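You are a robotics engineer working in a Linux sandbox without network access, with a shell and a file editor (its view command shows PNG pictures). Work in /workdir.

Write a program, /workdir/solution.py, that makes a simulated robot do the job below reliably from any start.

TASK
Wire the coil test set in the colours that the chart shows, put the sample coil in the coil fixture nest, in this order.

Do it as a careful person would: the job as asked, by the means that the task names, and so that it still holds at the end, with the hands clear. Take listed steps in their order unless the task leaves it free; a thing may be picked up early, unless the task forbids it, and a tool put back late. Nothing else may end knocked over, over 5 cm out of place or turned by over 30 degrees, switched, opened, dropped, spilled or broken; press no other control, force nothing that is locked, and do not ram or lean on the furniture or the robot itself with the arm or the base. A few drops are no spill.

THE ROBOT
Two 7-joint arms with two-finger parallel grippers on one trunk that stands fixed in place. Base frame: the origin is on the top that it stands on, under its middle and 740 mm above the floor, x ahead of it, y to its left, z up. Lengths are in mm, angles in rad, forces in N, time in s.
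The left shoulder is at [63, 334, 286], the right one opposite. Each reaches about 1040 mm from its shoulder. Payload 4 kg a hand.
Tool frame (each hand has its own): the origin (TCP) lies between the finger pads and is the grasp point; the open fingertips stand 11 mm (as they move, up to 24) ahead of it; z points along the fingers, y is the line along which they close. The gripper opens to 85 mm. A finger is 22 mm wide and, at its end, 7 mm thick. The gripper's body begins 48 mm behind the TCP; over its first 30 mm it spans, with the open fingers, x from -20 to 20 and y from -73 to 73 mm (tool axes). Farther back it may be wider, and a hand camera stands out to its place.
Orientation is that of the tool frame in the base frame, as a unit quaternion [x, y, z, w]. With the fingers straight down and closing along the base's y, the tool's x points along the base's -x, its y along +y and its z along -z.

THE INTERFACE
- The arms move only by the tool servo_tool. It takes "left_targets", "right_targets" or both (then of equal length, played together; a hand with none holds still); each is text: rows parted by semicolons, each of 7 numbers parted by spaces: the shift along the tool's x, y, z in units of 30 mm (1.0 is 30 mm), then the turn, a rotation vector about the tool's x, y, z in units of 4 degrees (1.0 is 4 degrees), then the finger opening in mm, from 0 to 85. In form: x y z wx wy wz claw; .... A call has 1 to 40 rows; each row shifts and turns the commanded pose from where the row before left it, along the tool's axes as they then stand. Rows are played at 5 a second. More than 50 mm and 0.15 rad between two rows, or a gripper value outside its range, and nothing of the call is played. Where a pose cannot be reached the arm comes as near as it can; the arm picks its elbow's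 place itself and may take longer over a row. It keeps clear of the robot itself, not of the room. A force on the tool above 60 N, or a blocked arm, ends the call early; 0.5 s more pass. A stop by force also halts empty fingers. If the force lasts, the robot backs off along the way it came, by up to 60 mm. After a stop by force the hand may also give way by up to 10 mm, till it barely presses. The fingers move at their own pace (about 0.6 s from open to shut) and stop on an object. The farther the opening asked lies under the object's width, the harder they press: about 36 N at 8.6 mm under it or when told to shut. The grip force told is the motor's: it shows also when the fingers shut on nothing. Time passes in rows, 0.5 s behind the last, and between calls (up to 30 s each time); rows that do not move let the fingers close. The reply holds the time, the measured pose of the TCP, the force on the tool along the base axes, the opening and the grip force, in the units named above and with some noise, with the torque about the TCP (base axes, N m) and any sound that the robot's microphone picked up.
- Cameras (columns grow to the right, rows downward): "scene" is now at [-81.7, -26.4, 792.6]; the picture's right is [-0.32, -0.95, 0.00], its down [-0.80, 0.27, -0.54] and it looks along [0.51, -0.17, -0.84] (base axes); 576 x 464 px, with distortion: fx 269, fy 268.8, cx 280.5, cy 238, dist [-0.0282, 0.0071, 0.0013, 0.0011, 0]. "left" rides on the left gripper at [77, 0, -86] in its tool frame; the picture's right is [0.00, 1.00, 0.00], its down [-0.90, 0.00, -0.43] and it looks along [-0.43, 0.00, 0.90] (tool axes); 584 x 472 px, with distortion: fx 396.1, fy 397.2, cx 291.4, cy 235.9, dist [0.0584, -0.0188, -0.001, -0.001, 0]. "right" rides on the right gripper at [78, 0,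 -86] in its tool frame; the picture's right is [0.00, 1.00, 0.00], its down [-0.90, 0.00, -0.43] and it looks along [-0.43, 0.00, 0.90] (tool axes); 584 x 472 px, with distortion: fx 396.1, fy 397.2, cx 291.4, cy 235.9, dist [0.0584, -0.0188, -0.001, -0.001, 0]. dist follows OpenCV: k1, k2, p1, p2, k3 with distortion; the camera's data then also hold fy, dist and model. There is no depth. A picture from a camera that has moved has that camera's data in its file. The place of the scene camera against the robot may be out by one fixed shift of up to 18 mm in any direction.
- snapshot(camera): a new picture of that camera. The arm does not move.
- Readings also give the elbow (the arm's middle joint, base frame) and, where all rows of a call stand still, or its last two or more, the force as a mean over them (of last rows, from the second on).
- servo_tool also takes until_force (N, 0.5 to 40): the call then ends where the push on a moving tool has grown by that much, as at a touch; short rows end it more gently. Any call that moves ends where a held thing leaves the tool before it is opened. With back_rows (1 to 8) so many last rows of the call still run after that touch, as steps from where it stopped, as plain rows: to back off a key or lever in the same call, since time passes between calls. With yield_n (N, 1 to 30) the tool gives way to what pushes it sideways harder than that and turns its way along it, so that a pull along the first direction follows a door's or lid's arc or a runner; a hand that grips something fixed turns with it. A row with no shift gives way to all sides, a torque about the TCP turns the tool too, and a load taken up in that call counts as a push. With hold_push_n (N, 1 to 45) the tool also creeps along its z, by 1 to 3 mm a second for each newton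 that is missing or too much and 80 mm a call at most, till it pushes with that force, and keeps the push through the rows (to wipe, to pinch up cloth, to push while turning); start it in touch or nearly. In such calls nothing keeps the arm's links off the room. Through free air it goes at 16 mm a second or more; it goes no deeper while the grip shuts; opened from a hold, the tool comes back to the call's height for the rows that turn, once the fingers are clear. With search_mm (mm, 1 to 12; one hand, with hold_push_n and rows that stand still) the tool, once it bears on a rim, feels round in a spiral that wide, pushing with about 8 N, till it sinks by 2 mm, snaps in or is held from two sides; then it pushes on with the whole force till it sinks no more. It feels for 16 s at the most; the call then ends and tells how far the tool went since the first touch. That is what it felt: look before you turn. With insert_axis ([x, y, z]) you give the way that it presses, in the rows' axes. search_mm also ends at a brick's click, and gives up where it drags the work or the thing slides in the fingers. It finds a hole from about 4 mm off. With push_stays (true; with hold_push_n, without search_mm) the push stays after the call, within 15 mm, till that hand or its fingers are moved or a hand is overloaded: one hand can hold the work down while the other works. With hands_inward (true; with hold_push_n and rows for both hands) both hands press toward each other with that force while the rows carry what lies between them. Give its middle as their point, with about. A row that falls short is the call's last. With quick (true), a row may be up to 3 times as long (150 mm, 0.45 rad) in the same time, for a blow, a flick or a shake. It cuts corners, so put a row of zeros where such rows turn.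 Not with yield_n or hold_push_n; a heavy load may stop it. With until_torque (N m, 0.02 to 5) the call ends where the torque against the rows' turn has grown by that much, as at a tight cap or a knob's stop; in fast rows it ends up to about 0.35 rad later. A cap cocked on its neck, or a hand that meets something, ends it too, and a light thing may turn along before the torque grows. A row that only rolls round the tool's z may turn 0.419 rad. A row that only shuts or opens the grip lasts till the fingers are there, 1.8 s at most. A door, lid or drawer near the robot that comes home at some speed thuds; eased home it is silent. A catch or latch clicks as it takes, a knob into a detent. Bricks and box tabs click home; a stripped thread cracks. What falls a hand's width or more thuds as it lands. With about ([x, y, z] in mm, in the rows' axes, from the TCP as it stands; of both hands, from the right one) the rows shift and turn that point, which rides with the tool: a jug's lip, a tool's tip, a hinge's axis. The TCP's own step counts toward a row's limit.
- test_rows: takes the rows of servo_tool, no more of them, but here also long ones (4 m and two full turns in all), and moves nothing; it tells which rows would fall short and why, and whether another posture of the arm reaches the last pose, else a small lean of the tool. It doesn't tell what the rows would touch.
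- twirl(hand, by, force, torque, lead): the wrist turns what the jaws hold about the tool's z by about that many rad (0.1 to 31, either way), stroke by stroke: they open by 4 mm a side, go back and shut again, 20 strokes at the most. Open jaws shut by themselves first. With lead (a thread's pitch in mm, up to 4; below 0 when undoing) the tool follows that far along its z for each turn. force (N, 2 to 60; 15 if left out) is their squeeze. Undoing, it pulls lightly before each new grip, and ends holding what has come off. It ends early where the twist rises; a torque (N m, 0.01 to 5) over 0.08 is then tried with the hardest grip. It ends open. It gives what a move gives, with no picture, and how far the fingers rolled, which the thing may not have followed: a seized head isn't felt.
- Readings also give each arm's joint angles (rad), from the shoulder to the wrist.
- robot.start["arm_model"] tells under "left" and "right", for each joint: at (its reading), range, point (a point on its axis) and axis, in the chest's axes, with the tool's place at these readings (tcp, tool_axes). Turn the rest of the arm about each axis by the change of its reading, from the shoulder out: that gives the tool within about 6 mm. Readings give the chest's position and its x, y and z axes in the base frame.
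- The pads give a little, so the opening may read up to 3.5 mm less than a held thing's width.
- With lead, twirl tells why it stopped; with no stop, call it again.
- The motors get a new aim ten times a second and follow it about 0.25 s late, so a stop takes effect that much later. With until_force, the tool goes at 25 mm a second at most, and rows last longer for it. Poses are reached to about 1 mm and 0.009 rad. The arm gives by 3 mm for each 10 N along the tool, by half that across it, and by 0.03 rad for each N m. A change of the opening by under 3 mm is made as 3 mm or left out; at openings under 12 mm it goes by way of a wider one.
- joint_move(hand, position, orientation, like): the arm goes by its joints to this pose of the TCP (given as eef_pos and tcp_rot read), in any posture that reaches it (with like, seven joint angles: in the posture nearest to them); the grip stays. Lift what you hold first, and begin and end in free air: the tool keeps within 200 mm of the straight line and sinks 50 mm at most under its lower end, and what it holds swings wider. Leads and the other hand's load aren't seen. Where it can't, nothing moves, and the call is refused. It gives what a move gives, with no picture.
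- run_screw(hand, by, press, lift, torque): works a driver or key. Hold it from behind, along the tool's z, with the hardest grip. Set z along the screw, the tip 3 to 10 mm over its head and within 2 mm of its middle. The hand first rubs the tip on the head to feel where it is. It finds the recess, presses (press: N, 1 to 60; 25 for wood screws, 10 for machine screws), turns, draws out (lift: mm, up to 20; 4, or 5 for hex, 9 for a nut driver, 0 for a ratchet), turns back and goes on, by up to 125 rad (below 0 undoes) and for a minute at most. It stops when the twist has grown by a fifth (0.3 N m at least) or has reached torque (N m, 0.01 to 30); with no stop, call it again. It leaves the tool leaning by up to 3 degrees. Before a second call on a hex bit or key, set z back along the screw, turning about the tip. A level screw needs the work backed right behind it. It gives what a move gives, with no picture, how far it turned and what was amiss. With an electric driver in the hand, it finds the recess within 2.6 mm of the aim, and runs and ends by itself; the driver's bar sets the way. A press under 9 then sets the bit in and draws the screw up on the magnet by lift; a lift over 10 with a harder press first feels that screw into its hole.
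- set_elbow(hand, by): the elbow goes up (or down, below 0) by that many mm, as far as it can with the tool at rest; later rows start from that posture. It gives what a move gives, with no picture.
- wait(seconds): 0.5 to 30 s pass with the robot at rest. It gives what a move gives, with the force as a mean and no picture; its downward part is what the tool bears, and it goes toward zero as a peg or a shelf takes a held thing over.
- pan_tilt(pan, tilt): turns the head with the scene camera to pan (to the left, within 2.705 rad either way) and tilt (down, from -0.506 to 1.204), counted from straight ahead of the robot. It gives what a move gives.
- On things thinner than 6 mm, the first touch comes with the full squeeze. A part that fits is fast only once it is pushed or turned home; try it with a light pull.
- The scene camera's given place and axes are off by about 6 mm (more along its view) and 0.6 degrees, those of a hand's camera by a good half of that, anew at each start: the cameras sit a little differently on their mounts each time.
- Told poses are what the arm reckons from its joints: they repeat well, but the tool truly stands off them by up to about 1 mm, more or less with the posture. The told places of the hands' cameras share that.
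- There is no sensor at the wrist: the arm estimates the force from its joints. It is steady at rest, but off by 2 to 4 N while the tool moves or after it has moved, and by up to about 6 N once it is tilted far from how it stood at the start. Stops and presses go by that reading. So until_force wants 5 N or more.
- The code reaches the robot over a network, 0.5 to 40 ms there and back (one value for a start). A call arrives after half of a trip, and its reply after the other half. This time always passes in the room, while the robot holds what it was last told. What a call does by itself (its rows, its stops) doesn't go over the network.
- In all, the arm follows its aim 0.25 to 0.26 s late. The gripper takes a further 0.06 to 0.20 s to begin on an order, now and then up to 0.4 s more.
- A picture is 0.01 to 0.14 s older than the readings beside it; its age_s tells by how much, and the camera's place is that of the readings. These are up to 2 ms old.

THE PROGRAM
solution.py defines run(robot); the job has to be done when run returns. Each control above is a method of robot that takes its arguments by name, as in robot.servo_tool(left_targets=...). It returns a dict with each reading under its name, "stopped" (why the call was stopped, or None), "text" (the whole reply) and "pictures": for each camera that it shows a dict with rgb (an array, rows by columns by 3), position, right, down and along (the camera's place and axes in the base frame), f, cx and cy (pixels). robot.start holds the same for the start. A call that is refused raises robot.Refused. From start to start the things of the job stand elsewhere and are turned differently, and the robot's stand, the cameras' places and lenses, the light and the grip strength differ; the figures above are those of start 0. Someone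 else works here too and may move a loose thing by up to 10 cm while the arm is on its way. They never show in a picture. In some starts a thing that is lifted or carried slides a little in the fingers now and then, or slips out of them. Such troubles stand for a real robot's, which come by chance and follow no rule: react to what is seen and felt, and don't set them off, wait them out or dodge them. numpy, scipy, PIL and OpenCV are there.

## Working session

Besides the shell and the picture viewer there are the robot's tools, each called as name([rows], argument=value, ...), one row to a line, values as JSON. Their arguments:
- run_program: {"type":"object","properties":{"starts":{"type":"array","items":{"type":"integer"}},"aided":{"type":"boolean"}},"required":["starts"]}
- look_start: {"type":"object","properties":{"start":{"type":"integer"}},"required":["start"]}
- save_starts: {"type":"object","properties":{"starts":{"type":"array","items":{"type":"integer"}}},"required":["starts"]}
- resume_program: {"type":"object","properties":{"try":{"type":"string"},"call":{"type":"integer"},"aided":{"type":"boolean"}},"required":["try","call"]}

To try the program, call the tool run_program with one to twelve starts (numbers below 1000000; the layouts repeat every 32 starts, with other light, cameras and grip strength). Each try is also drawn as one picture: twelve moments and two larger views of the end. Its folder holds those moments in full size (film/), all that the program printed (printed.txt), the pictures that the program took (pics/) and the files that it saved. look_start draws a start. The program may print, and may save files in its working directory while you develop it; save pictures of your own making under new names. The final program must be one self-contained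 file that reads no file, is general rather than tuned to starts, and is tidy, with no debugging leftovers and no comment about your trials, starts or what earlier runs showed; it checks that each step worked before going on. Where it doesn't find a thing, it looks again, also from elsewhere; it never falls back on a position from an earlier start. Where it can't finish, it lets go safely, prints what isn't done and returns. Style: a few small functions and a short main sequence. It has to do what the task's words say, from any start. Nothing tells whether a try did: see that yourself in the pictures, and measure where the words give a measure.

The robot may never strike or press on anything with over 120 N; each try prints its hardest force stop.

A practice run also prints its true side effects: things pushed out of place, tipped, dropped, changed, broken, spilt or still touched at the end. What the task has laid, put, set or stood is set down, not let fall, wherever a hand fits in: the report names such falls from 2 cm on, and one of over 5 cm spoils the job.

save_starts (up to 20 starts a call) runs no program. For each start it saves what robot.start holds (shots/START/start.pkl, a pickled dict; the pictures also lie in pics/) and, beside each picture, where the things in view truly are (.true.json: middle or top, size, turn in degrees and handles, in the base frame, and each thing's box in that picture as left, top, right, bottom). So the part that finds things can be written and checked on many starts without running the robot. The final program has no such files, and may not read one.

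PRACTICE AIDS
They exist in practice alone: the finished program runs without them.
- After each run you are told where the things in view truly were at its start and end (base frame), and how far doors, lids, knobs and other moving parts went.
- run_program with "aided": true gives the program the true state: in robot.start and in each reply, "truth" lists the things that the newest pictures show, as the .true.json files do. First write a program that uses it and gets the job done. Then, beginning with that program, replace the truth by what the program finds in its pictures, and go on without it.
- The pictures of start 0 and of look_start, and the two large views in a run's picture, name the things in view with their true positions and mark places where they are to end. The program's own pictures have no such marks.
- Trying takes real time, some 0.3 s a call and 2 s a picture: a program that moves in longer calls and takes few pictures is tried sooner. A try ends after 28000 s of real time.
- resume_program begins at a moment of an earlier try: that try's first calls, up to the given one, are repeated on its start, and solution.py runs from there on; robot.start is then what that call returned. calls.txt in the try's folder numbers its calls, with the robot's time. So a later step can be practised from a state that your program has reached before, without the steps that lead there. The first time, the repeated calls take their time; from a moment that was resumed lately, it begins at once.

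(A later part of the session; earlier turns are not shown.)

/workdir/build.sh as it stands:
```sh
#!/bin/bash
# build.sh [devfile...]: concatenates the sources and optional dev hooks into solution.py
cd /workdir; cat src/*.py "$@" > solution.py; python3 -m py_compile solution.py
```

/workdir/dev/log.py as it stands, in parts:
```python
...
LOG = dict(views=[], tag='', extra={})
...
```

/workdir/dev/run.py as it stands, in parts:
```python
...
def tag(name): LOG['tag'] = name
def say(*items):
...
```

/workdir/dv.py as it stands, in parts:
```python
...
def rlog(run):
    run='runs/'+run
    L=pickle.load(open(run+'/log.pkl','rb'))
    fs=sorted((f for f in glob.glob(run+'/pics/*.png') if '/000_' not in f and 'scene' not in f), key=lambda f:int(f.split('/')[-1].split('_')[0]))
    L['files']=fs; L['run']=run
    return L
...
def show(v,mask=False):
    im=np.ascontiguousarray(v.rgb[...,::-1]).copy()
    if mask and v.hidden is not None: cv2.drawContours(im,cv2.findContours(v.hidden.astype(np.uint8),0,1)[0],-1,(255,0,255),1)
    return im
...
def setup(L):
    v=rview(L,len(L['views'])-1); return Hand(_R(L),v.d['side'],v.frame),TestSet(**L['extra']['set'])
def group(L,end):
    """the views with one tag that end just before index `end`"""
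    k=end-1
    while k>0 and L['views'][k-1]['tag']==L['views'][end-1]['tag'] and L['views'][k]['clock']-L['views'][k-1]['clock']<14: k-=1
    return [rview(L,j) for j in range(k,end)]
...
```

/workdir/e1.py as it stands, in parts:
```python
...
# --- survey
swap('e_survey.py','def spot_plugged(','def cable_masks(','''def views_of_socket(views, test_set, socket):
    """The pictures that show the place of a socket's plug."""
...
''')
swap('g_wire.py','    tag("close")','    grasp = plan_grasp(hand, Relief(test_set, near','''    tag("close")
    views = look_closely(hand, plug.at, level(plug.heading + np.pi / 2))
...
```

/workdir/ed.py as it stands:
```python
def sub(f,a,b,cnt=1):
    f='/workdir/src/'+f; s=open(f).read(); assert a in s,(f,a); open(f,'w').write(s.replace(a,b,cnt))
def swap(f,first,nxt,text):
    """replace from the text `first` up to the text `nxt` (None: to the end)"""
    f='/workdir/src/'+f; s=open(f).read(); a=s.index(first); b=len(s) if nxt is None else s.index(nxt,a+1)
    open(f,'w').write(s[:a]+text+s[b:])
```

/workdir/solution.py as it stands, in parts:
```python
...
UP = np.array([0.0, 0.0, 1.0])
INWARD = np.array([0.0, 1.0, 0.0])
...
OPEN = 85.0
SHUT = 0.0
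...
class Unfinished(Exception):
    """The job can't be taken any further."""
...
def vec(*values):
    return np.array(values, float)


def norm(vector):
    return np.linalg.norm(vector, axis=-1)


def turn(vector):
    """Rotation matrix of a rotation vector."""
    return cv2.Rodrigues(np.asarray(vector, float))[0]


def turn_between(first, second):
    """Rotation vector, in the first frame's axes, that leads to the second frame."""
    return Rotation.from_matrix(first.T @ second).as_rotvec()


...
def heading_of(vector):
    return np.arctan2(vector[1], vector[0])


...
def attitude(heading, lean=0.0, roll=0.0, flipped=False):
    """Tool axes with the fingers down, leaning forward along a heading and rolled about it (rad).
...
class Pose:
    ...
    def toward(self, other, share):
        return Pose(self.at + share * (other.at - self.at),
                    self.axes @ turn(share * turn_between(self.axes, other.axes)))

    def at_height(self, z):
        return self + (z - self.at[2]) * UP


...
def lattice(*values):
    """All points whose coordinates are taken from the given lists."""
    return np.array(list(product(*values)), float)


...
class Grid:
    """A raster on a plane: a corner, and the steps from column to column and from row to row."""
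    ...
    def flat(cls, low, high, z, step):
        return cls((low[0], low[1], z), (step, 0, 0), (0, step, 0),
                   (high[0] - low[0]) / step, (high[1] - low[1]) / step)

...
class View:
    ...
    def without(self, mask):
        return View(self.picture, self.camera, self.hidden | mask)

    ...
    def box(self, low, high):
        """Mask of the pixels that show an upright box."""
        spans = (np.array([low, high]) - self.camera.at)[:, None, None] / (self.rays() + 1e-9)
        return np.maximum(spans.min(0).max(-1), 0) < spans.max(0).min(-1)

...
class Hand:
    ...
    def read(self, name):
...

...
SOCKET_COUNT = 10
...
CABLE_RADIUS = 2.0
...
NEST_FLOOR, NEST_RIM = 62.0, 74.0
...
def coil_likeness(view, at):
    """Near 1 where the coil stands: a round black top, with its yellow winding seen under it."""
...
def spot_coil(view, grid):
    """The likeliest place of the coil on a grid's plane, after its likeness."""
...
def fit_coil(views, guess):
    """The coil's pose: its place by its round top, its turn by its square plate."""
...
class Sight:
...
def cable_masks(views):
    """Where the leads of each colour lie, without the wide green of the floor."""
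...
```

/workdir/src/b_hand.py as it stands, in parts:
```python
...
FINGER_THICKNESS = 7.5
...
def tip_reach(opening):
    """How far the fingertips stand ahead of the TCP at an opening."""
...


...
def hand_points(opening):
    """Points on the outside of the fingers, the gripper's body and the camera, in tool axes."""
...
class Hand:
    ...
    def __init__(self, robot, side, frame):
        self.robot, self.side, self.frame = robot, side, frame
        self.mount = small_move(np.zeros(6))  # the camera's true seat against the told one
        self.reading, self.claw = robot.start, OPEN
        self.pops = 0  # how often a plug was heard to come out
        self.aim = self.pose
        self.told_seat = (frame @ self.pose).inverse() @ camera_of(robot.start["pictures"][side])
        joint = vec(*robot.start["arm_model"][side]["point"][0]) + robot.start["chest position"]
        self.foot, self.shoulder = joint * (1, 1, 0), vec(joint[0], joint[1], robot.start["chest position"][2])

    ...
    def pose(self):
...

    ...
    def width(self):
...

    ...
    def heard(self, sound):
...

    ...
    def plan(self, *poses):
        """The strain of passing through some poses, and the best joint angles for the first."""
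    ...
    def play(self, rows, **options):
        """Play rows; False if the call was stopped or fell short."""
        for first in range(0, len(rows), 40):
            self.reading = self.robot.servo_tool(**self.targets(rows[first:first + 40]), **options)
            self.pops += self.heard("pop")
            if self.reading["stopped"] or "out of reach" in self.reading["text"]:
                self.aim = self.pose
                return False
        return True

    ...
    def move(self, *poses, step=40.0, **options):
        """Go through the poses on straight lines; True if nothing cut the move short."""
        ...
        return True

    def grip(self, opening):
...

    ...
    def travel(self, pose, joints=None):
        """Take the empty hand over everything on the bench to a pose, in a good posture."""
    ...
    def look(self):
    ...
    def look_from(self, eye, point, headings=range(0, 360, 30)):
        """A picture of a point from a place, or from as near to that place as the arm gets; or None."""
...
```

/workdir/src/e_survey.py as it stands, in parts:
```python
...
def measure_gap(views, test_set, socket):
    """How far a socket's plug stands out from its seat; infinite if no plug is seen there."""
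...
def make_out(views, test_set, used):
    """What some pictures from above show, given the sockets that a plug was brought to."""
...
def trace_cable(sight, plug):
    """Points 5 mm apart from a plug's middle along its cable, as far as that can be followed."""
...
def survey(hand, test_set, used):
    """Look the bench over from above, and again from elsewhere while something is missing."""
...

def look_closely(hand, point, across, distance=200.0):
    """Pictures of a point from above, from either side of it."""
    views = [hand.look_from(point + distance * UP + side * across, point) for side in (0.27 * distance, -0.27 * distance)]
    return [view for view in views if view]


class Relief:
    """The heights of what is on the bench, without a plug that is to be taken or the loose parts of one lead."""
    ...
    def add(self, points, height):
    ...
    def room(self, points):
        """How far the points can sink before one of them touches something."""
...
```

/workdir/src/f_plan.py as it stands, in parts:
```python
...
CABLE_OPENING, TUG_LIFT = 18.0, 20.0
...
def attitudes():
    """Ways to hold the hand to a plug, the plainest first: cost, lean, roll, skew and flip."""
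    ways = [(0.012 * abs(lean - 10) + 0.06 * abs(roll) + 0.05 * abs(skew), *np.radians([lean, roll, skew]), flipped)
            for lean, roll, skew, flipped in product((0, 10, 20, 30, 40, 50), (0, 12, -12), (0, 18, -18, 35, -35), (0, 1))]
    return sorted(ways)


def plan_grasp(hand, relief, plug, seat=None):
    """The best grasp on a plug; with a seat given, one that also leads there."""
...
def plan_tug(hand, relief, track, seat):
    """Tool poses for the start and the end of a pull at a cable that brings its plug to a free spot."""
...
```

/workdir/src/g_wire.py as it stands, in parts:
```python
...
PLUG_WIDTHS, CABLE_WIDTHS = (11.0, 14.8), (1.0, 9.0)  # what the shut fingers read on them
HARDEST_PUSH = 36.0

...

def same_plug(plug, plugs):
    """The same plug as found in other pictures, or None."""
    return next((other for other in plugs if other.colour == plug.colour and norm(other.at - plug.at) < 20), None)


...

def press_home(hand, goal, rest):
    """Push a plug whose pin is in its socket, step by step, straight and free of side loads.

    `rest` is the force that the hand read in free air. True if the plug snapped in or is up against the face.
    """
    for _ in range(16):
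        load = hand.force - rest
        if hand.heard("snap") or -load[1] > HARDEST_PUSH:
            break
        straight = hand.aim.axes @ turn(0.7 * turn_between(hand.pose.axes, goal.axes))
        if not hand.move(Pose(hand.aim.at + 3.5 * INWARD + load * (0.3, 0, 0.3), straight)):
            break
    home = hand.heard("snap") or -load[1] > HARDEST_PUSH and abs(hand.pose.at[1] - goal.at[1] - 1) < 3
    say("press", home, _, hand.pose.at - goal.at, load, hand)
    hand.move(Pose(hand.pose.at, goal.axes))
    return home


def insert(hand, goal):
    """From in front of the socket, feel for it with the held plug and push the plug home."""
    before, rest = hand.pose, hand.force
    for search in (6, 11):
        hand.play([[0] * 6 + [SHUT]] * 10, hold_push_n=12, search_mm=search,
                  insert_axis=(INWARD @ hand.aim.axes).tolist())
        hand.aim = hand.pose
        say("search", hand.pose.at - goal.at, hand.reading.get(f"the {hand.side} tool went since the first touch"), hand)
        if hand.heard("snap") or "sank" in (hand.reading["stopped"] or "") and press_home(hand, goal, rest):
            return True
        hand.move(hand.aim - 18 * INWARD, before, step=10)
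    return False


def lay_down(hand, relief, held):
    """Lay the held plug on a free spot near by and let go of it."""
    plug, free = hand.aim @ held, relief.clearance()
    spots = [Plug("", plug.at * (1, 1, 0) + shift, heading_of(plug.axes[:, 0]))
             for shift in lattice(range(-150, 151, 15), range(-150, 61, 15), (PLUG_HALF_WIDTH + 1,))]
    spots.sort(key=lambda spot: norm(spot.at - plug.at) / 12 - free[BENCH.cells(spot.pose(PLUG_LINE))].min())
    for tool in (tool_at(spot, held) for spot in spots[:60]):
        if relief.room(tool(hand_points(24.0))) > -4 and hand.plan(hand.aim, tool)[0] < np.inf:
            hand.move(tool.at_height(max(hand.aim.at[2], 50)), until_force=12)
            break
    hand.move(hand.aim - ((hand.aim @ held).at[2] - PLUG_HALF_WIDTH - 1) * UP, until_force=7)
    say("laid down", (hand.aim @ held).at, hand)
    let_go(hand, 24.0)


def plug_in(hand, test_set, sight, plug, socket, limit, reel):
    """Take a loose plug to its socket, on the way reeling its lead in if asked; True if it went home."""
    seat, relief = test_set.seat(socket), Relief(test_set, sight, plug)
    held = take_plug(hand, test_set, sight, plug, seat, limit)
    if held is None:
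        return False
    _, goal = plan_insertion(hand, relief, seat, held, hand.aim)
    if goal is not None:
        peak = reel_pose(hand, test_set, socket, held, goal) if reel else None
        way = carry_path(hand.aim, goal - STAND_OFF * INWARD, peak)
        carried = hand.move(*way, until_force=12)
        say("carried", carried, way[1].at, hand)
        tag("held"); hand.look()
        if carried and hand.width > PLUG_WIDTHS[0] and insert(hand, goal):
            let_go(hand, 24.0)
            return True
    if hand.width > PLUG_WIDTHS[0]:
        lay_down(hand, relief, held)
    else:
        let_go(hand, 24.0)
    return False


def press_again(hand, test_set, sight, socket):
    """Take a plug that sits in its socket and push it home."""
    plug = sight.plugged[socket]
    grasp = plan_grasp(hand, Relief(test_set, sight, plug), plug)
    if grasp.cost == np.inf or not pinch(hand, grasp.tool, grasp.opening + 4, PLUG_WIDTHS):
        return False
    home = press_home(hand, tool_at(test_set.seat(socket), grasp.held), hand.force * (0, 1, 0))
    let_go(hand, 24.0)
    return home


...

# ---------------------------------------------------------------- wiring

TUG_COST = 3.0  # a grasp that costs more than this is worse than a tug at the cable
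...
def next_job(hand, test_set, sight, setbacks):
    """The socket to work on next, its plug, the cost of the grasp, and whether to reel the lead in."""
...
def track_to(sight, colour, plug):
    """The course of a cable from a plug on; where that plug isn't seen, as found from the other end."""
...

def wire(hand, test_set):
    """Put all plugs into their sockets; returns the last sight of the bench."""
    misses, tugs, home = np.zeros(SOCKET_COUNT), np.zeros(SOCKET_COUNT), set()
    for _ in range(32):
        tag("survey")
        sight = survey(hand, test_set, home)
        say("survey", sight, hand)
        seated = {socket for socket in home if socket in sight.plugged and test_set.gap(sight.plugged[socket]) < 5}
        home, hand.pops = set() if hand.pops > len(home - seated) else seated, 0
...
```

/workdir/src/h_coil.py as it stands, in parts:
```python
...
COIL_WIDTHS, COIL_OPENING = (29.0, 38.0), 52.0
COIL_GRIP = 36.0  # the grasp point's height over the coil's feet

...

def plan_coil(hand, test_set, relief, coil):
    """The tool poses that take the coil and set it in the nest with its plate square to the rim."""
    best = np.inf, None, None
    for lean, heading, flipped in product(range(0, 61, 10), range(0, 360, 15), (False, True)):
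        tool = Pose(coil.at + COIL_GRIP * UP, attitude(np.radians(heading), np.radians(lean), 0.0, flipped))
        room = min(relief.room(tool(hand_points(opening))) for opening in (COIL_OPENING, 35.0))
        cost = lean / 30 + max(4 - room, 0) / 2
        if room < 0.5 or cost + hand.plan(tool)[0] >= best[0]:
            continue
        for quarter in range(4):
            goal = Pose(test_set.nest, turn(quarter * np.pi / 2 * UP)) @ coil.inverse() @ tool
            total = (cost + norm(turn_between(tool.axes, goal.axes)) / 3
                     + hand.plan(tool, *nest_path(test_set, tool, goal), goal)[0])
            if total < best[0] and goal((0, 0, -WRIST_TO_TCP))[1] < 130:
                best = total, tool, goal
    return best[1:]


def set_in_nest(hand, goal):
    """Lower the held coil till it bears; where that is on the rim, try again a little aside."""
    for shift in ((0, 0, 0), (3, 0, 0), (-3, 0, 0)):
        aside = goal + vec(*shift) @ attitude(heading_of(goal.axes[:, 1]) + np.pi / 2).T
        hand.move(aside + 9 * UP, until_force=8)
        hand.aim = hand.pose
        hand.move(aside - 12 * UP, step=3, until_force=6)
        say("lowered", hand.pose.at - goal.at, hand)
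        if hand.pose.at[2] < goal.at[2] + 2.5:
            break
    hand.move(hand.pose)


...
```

View /workdir/v/a.png

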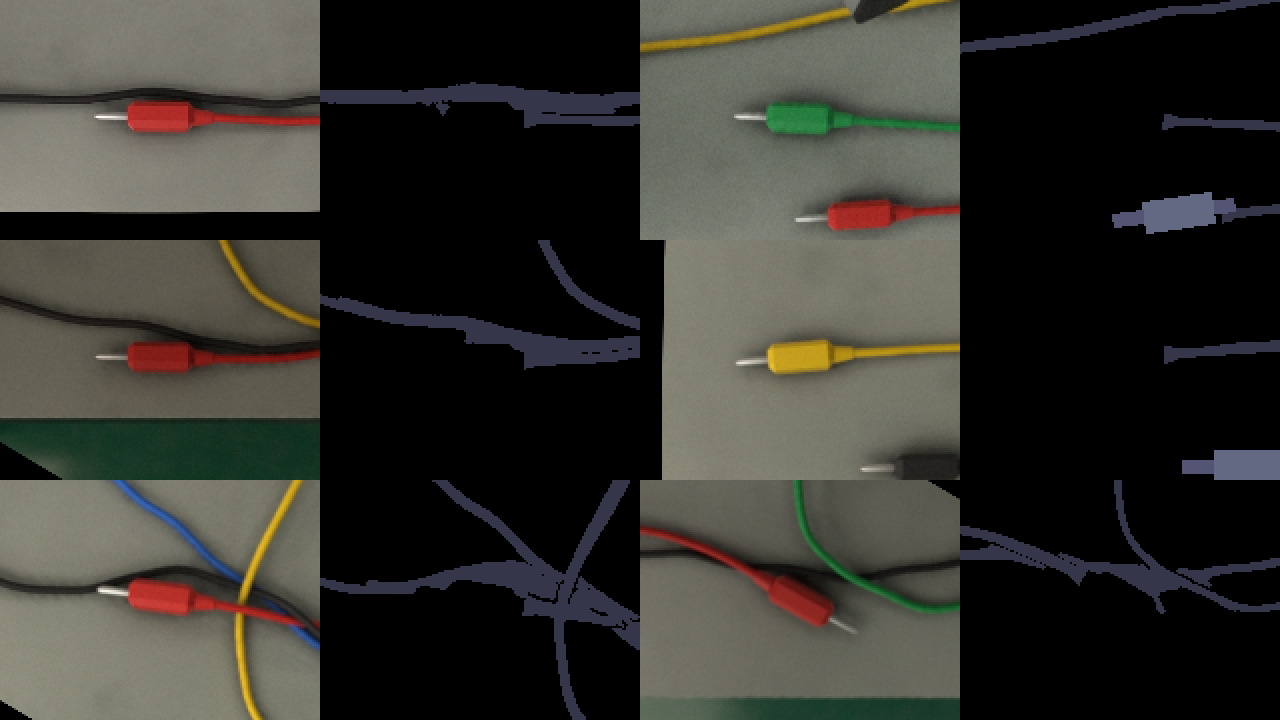

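```bash
cd /workdir; cat > e2.py <<'E'
from ed import *
sub('b_hand.py','''        self.pops = 0  # how often a plug was heard to come out
''','')
sub('b_hand.py','''            self.pops += self.heard("pop")
''','')
sub('e_survey.py','def look_closely(','''def standing_out(hand, test_set):
    """The sockets whose plugs don't look fully seated from close by."""
    stops = np.linspace(test_set.sockets[0, 0] - 20, test_set.sockets[-1, 0] + 20, 6)
    views = [hand.look_from(vec(x, -60, 230), vec(x, -25, 30), range(0, 360, 90)) for x in stops]
    views = [view.without(view.box(*test_set.cases)) for view in views if view]
    say("gaps", [float(measure_gap(views, test_set, socket)) for socket in range(SOCKET_COUNT)])
    return {socket for socket in range(SOCKET_COUNT) if measure_gap(views, test_set, socket) > 2.5}


def look_closely(''')
sub('f_plan.py','''            for lean, roll, skew, flipped in product((0, 10, 20, 30, 40, 50), (0, 12, -12), (0, 18, -18, 35, -35), (0, 1))]''',
'''            for lean, roll, skew, flipped in product(range(0, 51, 10), (0, 12, -12, 18, -18), (0, 18, -18, 35, -35), (0, 1))]''')
open('src/f_plan.py','a').write('''

def plan_rake(hand, relief, track):
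    """Tool poses for the start and the end of a stroke of the shut fingers that draws a cable off the instruments."""
    best, points = (np.inf, None, None), hand_points(SHUT)
    for k, behind, roll, length, flipped in product(range(8, min(len(track), 56), 2), (10, 7, 5), (15, 25), (100, 50), (0, 1)):
        axes = attitude(0.0, 0.0, np.radians(roll), flipped)
        edge = vec(0, -np.sign(axes[1, 1]) * FINGER_THICKNESS, tip_reach(SHUT))
        start = Pose(track[k] + (0, behind, 0.3) - axes @ edge, axes)
        end, cost = start - length * INWARD, k / 20 + 10 / behind + 50 / length
        if cost < best[0] and track[k, 1] > -110 and relief.room(start(points)) > 0:
            if min(relief.room(start.toward(end, share)(points)) for share in np.linspace(0, 1, 20)) > -2 * CABLE_RADIUS:
                best = min(best, (cost + hand.plan(start, end)[0], start, end), key=lambda rake: rake[0])
    return best[1:]
''')
swap('g_wire.py','HARDEST_PUSH = 36.0','def same_plug(','''SEATING_PUSH, BINDING_PUSH, HARDEST_PUSH = 14.0, 27.0, 40.0


def come_down(hand, tool, opening):
    """Lower the fingers to a pose, feeling for what is under them; True if they got near it."""
    hover = tool + 70 * UP
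    if not hand.travel(hover, hand.plan(hover, tool)[1]):
        return False
    hand.grip(opening)
    if hand.move(tool + 16 * UP):
        hand.aim = hand.pose
        if not hand.move(tool, until_force=8):
            hand.move(hand.aim + 1.5 * UP)
    return norm(hand.pose.at - tool.at) < 5


def pinch(hand, tool, opening, widths):
    """Come down on a thing and shut the fingers; True if they hold something of the right width."""
    if come_down(hand, tool, opening) and widths[0] < hand.grip(SHUT) < widths[1]:
        return True
    say("no grip", hand.pose.at - tool.at, hand)
    let_go(hand, opening)
    return False


def let_go(hand, opening):
    """Open the fingers, draw them back along themselves and lift the hand."""
    hand.grip(opening)
    clear = hand.aim - 20 * hand.aim.axes[:, 2]
    hand.move(clear, clear + 58 * UP, step=15)


''')
swap('g_wire.py','def press_home(','def lay_down(','''def rocking(hand, aim, socket):
    """Poses that rock the held plug about its socket, the way that it can turn between the fingers."""
    lever = hand.pose.at - socket
    turns = [turn(angle * aim.axes[:, 1]) for angle in (0.11, -0.11)]
    return [Pose(aim.at + rock @ lever - lever, rock @ aim.axes) for rock in turns]


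def press_home(hand, goal, socket, rest):
    """Push a plug whose pin is in its socket, step by step, straight and free of side loads; True if it snapped in.

    `rest` is the force that the hand read in free air.
    """
    snapped = hand.heard("snap")
    for _ in range(18):
        load = hand.force - rest
        if -load[1] > (SEATING_PUSH if snapped else HARDEST_PUSH):
            break
        straight = hand.aim.axes @ turn(0.7 * turn_between(hand.pose.axes, goal.axes))
        aim = Pose(hand.aim.at + 3.5 * INWARD + load * (0.3, 0, 0.3), straight)
        moved = hand.move(*(rocking(hand, aim, socket) if -load[1] > BINDING_PUSH else []), aim, step=8)
        snapped = snapped or hand.heard("snap")
        if not moved:
            break
    say("press", snapped, _, hand.pose.at - goal.at, load, hand)
    hand.move(Pose(hand.pose.at, goal.axes))
    return snapped


def insert(hand, goal, socket):
    """From in front of the socket, feel for it with the held plug and push the plug home."""
    before, rest = hand.pose, hand.force
    for search in (6, 11):
        hand.play([[0] * 6 + [SHUT]] * 10, hold_push_n=12, search_mm=search,
                  insert_axis=(INWARD @ hand.aim.axes).tolist())
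        hand.aim = hand.pose
        say("search", hand.pose.at - goal.at, hand.reading.get(f"the {hand.side} tool went since the first touch"), hand)
        sank = hand.heard("snap") or "sank" in (hand.reading["stopped"] or "") or hand.pose.at[1] > goal.at[1] - 8
        if sank and press_home(hand, goal, socket, rest):
            return True
        hand.move(hand.aim - 18 * INWARD, before, step=10)
    return False


''')
sub('g_wire.py','insert(hand, goal):\n            let_go','insert(hand, goal, test_set.sockets[socket]):\n            let_go')
sub('g_wire.py','''        tag("held"); hand.look()
''','''        tag("held"); hand.look()  # dev
''')
swap('g_wire.py','def press_again(','# ---------------------------------------------------------------- wiring','''def press_again(hand, test_set, sight, socket, back):
    """Take a plug that sits in its socket, `back` mm behind its middle, and push it home; True if it was there."""
    place = test_set.seat(socket, back)
    grasp = plan_grasp(hand, Relief(test_set, sight, without=place.colour), place)
    if grasp.cost == np.inf or not pinch(hand, grasp.tool, grasp.opening, (CABLE_WIDTHS[0], PLUG_WIDTHS[1])):
        return False
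    press_home(hand, grasp.tool, test_set.sockets[socket], hand.force * INWARD)
    let_go(hand, 24.0)
    return True


def tug(hand, relief, track, seat):
    """Draw a plug that can't be taken to a free spot, by its cable; True if the cable was moved."""
    start, end = plan_tug(hand, relief, track, seat.at)
    say("tug", seat.colour, len(track), track[0], None if start is None else (start.at, end.at))
    if start is None or not pinch(hand, start, CABLE_OPENING, CABLE_WIDTHS):
        return False
    moved = hand.move(start + TUG_LIFT * UP, end + TUG_LIFT * UP, end + 8 * UP, until_force=9)
    say("tugged", moved, hand)
    let_go(hand, CABLE_OPENING)
    return True


def rake(hand, relief, track):
    """Draw a cable that can't be pinched away from the instruments; True if the stroke was made."""
    start, end = plan_rake(hand, relief, track)
    say("rake", None if start is None else (start.at, end.at))
    if start is None:
        return False
    down = come_down(hand, start, SHUT)
    if down:
        hand.move(end, until_force=12)
    say("raked", down, hand.pose.at, hand)
    let_go(hand, SHUT)
    return down


''')
swap('g_wire.py','def wire(',None,'''def work_on(hand, test_set, sight, misses, tugs):
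    """Do the next thing for an empty socket. Returns that socket if a plug was taken to it, and whether it went home."""
    socket, plug, cost, reel = next_job(hand, test_set, sight, misses + tugs)
    say("job", socket, plug, cost, reel)
    if misses[socket] + tugs[socket] > 7:
        raise Unfinished(f"{SOCKET_COUNT - len(sight.plugged)} plugs aren't in their sockets, nor is the coil in its nest")
    seat, limit = test_set.seat(socket), TUG_COST + 2 * (tugs[socket] - misses[socket])
    if cost > limit:
        tugs[socket] += 1
        relief, track = Relief(test_set, sight, without=seat.colour), track_to(sight, seat.colour, plug)
        if tug(hand, relief, track, seat) or rake(hand, relief, track) or cost == np.inf:
            return None, False
    seated = plug_in(hand, test_set, sight, plug, socket, max(limit, cost) + 1, reel)
    misses[socket] += not seated
    return socket, seated


def wire(hand, test_set):
    """Put all plugs into their sockets, and see that they are home; returns the last sight of the bench."""
    misses, tugs, presses = np.zeros((3, SOCKET_COUNT), int)
    used, home = set(), set()  # the sockets that may hold a plug, and those where it was pushed home
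    for _ in range(45):
        tag("survey")
        sight = survey(hand, test_set, used)
        say("survey", sight, hand)
        used = set(sight.plugged)
        home &= used
        if len(home) == SOCKET_COUNT:
            tag("row")
            home -= {socket for socket in standing_out(hand, test_set) if presses[socket] < 2}
            if len(home) == SOCKET_COUNT:
                return sight
        if home == used:
            socket, seated = work_on(hand, test_set, sight, misses, tugs)
            if socket is not None:
                used.add(socket)
                home |= {socket} if seated else set()
                presses[socket] = 0
            continue
        for socket in used - home:
            presses[socket] += 1
            if any(press_again(hand, test_set, sight, socket, back) for back in (3, 24, 12)):
                home.add(socket)
            else:
                used.discard(socket)
    raise Unfinished("not all plugs are home, nor is the coil in its nest")
''')
swap('h_coil.py','COIL_GRIP = 36.0','def plan_coil(','''COIL_GRIP = 40.0  # the grasp point's height over the coil's feet
# Shifts (mm) and turns (degrees) with which the coil is tried in the nest.
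NEST_TRIES = [(0, 0, 0), (0, 0, 6), (0, 0, -6), (2.5, 0, 0), (-2.5, 0, 0), (0, 2.5, 0), (0, -2.5, 0), (0, 0, 12), (0, 0, -12),
              *lattice((-2.5, 2.5), (-2.5, 2.5), (0,))]


def measure_coil(hand, guess):
    """The coil's pose from close by, on the bench or on the instruments; None if it doesn't stand near the guess."""
    views = look_closely(hand, guess + 25 * UP, INWARD, 190.0)
    spots = [spot_coil(view, Grid.flat(guess - 130, guess + 130, z, 2.0)) for view in views for z in (0.0, NEST_FLOOR)]
    places = [at for likeness, at in spots if likeness > 0.5]
    say("coil likeness", [(round(float(l), 2), at) for l, at in spots])
    if not places:
        return None
    return fit_coil(views, max(places, key=lambda at: sum(coil_likeness(view, at) for view in views)))


def nest_path(tool, goal):
    """Tool poses that lift the coil just over the nest's rim and carry it there."""
    first, last = (pose.at_height(NEST_RIM + 8 + COIL_GRIP) for pose in (tool, goal))
    return [first.toward(last, share) for share in (0, 0.33, 0.67, 1)]


''')
sub('h_coil.py','nest_path(test_set, tool, goal), goal)','nest_path(tool, goal), goal)')
swap('h_coil.py','def set_in_nest(',None,'''def set_down(hand, tool):
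    """Lower the held coil till it bears; True if that is no higher than planned."""
    hand.move(tool + 11 * UP, until_force=8)
    hand.aim = hand.pose
    hand.move(tool - 10 * UP, step=3, until_force=6)
    say("lowered", hand.pose.at - tool.at, hand)
    hand.move(hand.pose)
    return hand.pose.at[2] < tool.at[2] + 3


def carry_coil(hand, test_set, tool, goal):
    """Take the held coil to the nest; where it won't go down into that, put it back where it stood."""
    way = nest_path(tool, goal)
    tries = (Pose(test_set.nest + (x, y, 0), turn(np.radians(angle) * UP)) @ (goal - test_set.nest) for x, y, angle in NEST_TRIES)
    seated = hand.move(*way, until_force=12) and any(hand.width > COIL_WIDTHS[0] and set_down(hand, pose) for pose in tries)
    if not seated and hand.width > COIL_WIDTHS[0]:
        hand.move(hand.aim.at_height(way[0].at[2]), way[0], until_force=12)
        set_down(hand, tool)
    return seated


def place_coil(hand, test_set, sight):
    """Put the coil in the nest, and see that it stands there."""
    tag("coil")
    coil = None if sight.coil is None else measure_coil(hand, sight.coil)
    for _ in range(6):
        if coil is None:
            sight = survey(hand, test_set, sight.plugged)
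            coil = None if sight.coil is None else measure_coil(hand, sight.coil)
            continue
        tool, goal = plan_coil(hand, test_set, Relief(test_set, replace(sight, coil=None)), coil)
        say("coil", coil.at, np.degrees(heading_of(coil.axes[:, 0])), None if tool is None else (tool.axes[:, 2], goal.axes[:, 2]))
        if tool is None:
            break
        seated = False
        if pinch(hand, tool, COIL_OPENING, COIL_WIDTHS):
            tag("coil held"); hand.look()  # dev
            seated = carry_coil(hand, test_set, tool, goal)
            let_go(hand, COIL_OPENING)
        hand.grip(OPEN)
        tag("coil placed")
        coil = measure_coil(hand, test_set.nest if seated else hand.aim.at * (1, 1, 0) + coil.at[2] * UP)
        say("placed", seated, None if coil is None else coil.at - test_set.nest)
        if seated and coil is not None and norm(coil.at - test_set.nest) < 4:
            return
    raise Unfinished("the coil isn't in its nest")
''')
E
python3 e2.py; sed -i "s/out.append('loose ' + .*/out.append('loose ' + ' '.join('%s(%d,%d)' % (p.colour[:3], *p.at[:2]) for p in it.loose) + ' | in ' + ''.join(str(k) for k in sorted(it.plugged)) + ' | coil %s' % it.coil)/" dev/run.py; ./build.sh dev/log.py dev/run.py; python3 -m pyflakes solution.py 2>&1 | head; cat > t5.py <<'E'
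from dv import *
L=rlog('014_start2'); H,T=setup(L)
sv=group(L,83); sight=make_out(sv,T,[0,1,2,3,4,5,7,9]); print(len(sv),sight.loose,list(sight.plugged))
for p,k in zip(sorted(sight.loose,key=lambda p:p.at[0]),(6,8)):
    t=time.time(); g=plan_grasp(H,Relief(T,sight,p),p,T.seat(k)); print(g.cost,time.time()-t)
    R=Relief(T,sight,without=p.colour); tr=trace_cable(sight,p); print(tr[::8,:2].T)
    t=time.time(); s,e=plan_rake(H,R,tr); print(None if s is None else (s.at,e.at,s.axes[:,2]),time.time()-t)
for k in (0,3,9):
  for back in (3,24,12):
    pl=T.seat(k,back); g=plan_grasp(H,Relief(T,sight,without=pl.colour),pl); print(k,back,g.cost,g.tool.at-T.sockets[k],g.tool.axes[:,2],g.opening)
cv2.imwrite('v/a.png',np.hstack([show(v) for v in sv[:3]]))
E
python3 t5.py
```

```text
python3.13: No module named pyflakes
5 [Plug(colour='green', at=array([-260. ,  -22. ,    6.5]), heading=np.float64(3.141592653589793), rise=0.0, score=np.float32(1.4939598)), Plug(colour='green', at=array([268. , -34. ,   6.5]), heading=np.float64(0.0), rise=0.0, score=np.float32(1.3015269))] [0, 1, 2, 3, 4, 5, 7, 9]
inf 0.6215438842773438
[[-260.  -220.  -180.  -140.2 -100.5  -60.7  -21.1   18.6   58.3   98.3  138.2  178.1  218.1  258.1]
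 [ -22.   -22.7  -24.   -22.   -26.7  -26.2  -25.   -27.5  -31.7  -30.7  -29.5  -30.   -31.7  -31.7]]
(array([-90.6, -21.3,  25.2]), array([ -90.6, -121.3,   25.2]), array([ 0. ,  0.4, -0.9])) 0.042656660079956055
3.910426626404766 0.5413718223571777
[[ 268.   228.1  188.2  148.3  108.4   68.4   28.7  -10.9  -50.7  -90.4 -130.  -169.9 -209.9 -249.9]
 [ -34.   -32.3  -30.3  -28.5  -31.   -31.8  -28.3  -25.1  -25.6  -27.   -22.3  -24.3  -22.3  -22.3]]
(array([208.1, -24.6,  25.2]), array([ 208.1, -124.6,   25.2]), array([ 0. ,  0.4, -0.9])) 0.029076099395751953Traceback (most recent call last):
  File "/workdir/t5.py", line 10, in <module>
    pl=T.seat(k,back); g=plan_grasp(H,Relief(T,sight,without=pl.colour),pl); print(k,back,g.cost,g.tool.at-T.sockets[k],g.tool.axes[:,2],g.opening)
                                                                                                 ^^^^^^^^^
AttributeError: 'NoneType' object has no attribute 'at'
```

```bash
cd /workdir; cat > e3.py <<'E'
from ed import *
sub('g_wire.py','''    grasp = plan_grasp(hand, Relief(test_set, sight, without=place.colour), place)
''','''    others = {other: plug for other, plug in sight.plugged.items() if other != socket}
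    grasp = plan_grasp(hand, Relief(test_set, replace(sight, plugged=others)), place)
''')
E
python3 e3.py; ./build.sh dev/log.py dev/run.py; sed -i 's/Relief(T,sight,without=pl.colour)/Relief(T,replace(sight,plugged={a:b for a,b in sight.plugged.items() if a!=k}))/' t5.py; python3 t5.py | tail -9; python3 - <<'E'
import ast,builtins,sys
src=open('/workdir/solution.py').read(); tree=ast.parse(src)
import symtable
top=symtable.symtable(src,'s','exec'); defined={s.get_name() for s in top.get_symbols() if s.is_assigned() or s.is_imported() or s.is_namespace()}
def walk(t):
    for s in t.get_symbols():
        if s.is_global() and s.is_referenced() and s.get_name() not in defined and not hasattr(builtins,s.get_name()): print('undefined',s.get_name(),t.get_name())
    for c in t.get_children(): walk(c)
walk(top)
E
```

```text
0 3 1.7162454600352128 [  6.  -23.   17.4] [-0.3  0.  -1. ] 26.0
0 24 1.9560918990247012 [  6.  -44.   17.4] [-0.3  0.  -1. ] 26.0
0 12 1.8150472442575847 [  6.  -32.   17.4] [-0.3  0.  -1. ] 26.0
3 3 0.13300542191497133 [  0.  -26.4  18. ] [ 0.   0.2 -1. ] 26.0
3 24 0.16110197890231892 [  0.  -47.4  18. ] [ 0.   0.2 -1. ] 26.0
3 12 0.1433787967270339 [  0.  -35.4  18. ] [ 0.   0.2 -1. ] 26.0
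9 3 0.0012952056646098398 [  0.  -26.4  18. ] [ 0.   0.2 -1. ] 26.0
9 24 0.0 [  0.  -47.4  18. ] [ 0.   0.2 -1. ] 26.0
9 12 0.00014408935185862277 [  0.  -35.4  18. ] [ 0.   0.2 -1. ] 26.0
```

```bash
cd /workdir; cat > undef.py <<'E'
import builtins,symtable,sys
src=open(sys.argv[1] if len(sys.argv)>1 else '/workdir/solution.py').read()
top=symtable.symtable(src,'s','exec'); defined={s.get_name() for s in top.get_symbols() if s.is_assigned() or s.is_imported() or s.is_namespace()}
used=set()
def walk(t):
    for s in t.get_symbols():
        if (s.is_global() or t is top) and s.is_referenced():
            used.add(s.get_name())
            if s.get_name() not in defined and not hasattr(builtins,s.get_name()): print('undefined',s.get_name(),t.get_name())
    for c in t.get_children(): walk(c)
walk(top); print('unused',sorted(defined-used))
E
cat > dev/pull.py <<'E'


_standing_out = standing_out
def standing_out(hand, test_set):
    if 'pulled' not in LOG:
        k = LOG['pulled'] = int(hand.reading['clock']) % 10
        sight = Sight([], {j: test_set.seat(j) for j in range(10) if j != k}, None, cable_masks([]))
        grasp = plan_grasp(hand, Relief(test_set, sight), test_set.seat(k, 3))
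        if grasp.cost < np.inf and pinch(hand, grasp.tool, grasp.opening, PLUG_WIDTHS):
            y = hand.pose.at[1]
            for _ in range(8):
                if y - hand.pose.at[1] > 3.5: break
                hand.move(hand.aim - 2 * INWARD, step=5)
            say("PULLED", k, y - hand.pose.at[1], hand)
            hand.move(hand.pose)
            let_go(hand, 24.0)
        hand.grip(OPEN)
    return _standing_out(hand, test_set)
E
./build.sh dev/log.py dev/pull.py dev/run.py; python3 undef.py
```

```text
unused []
```

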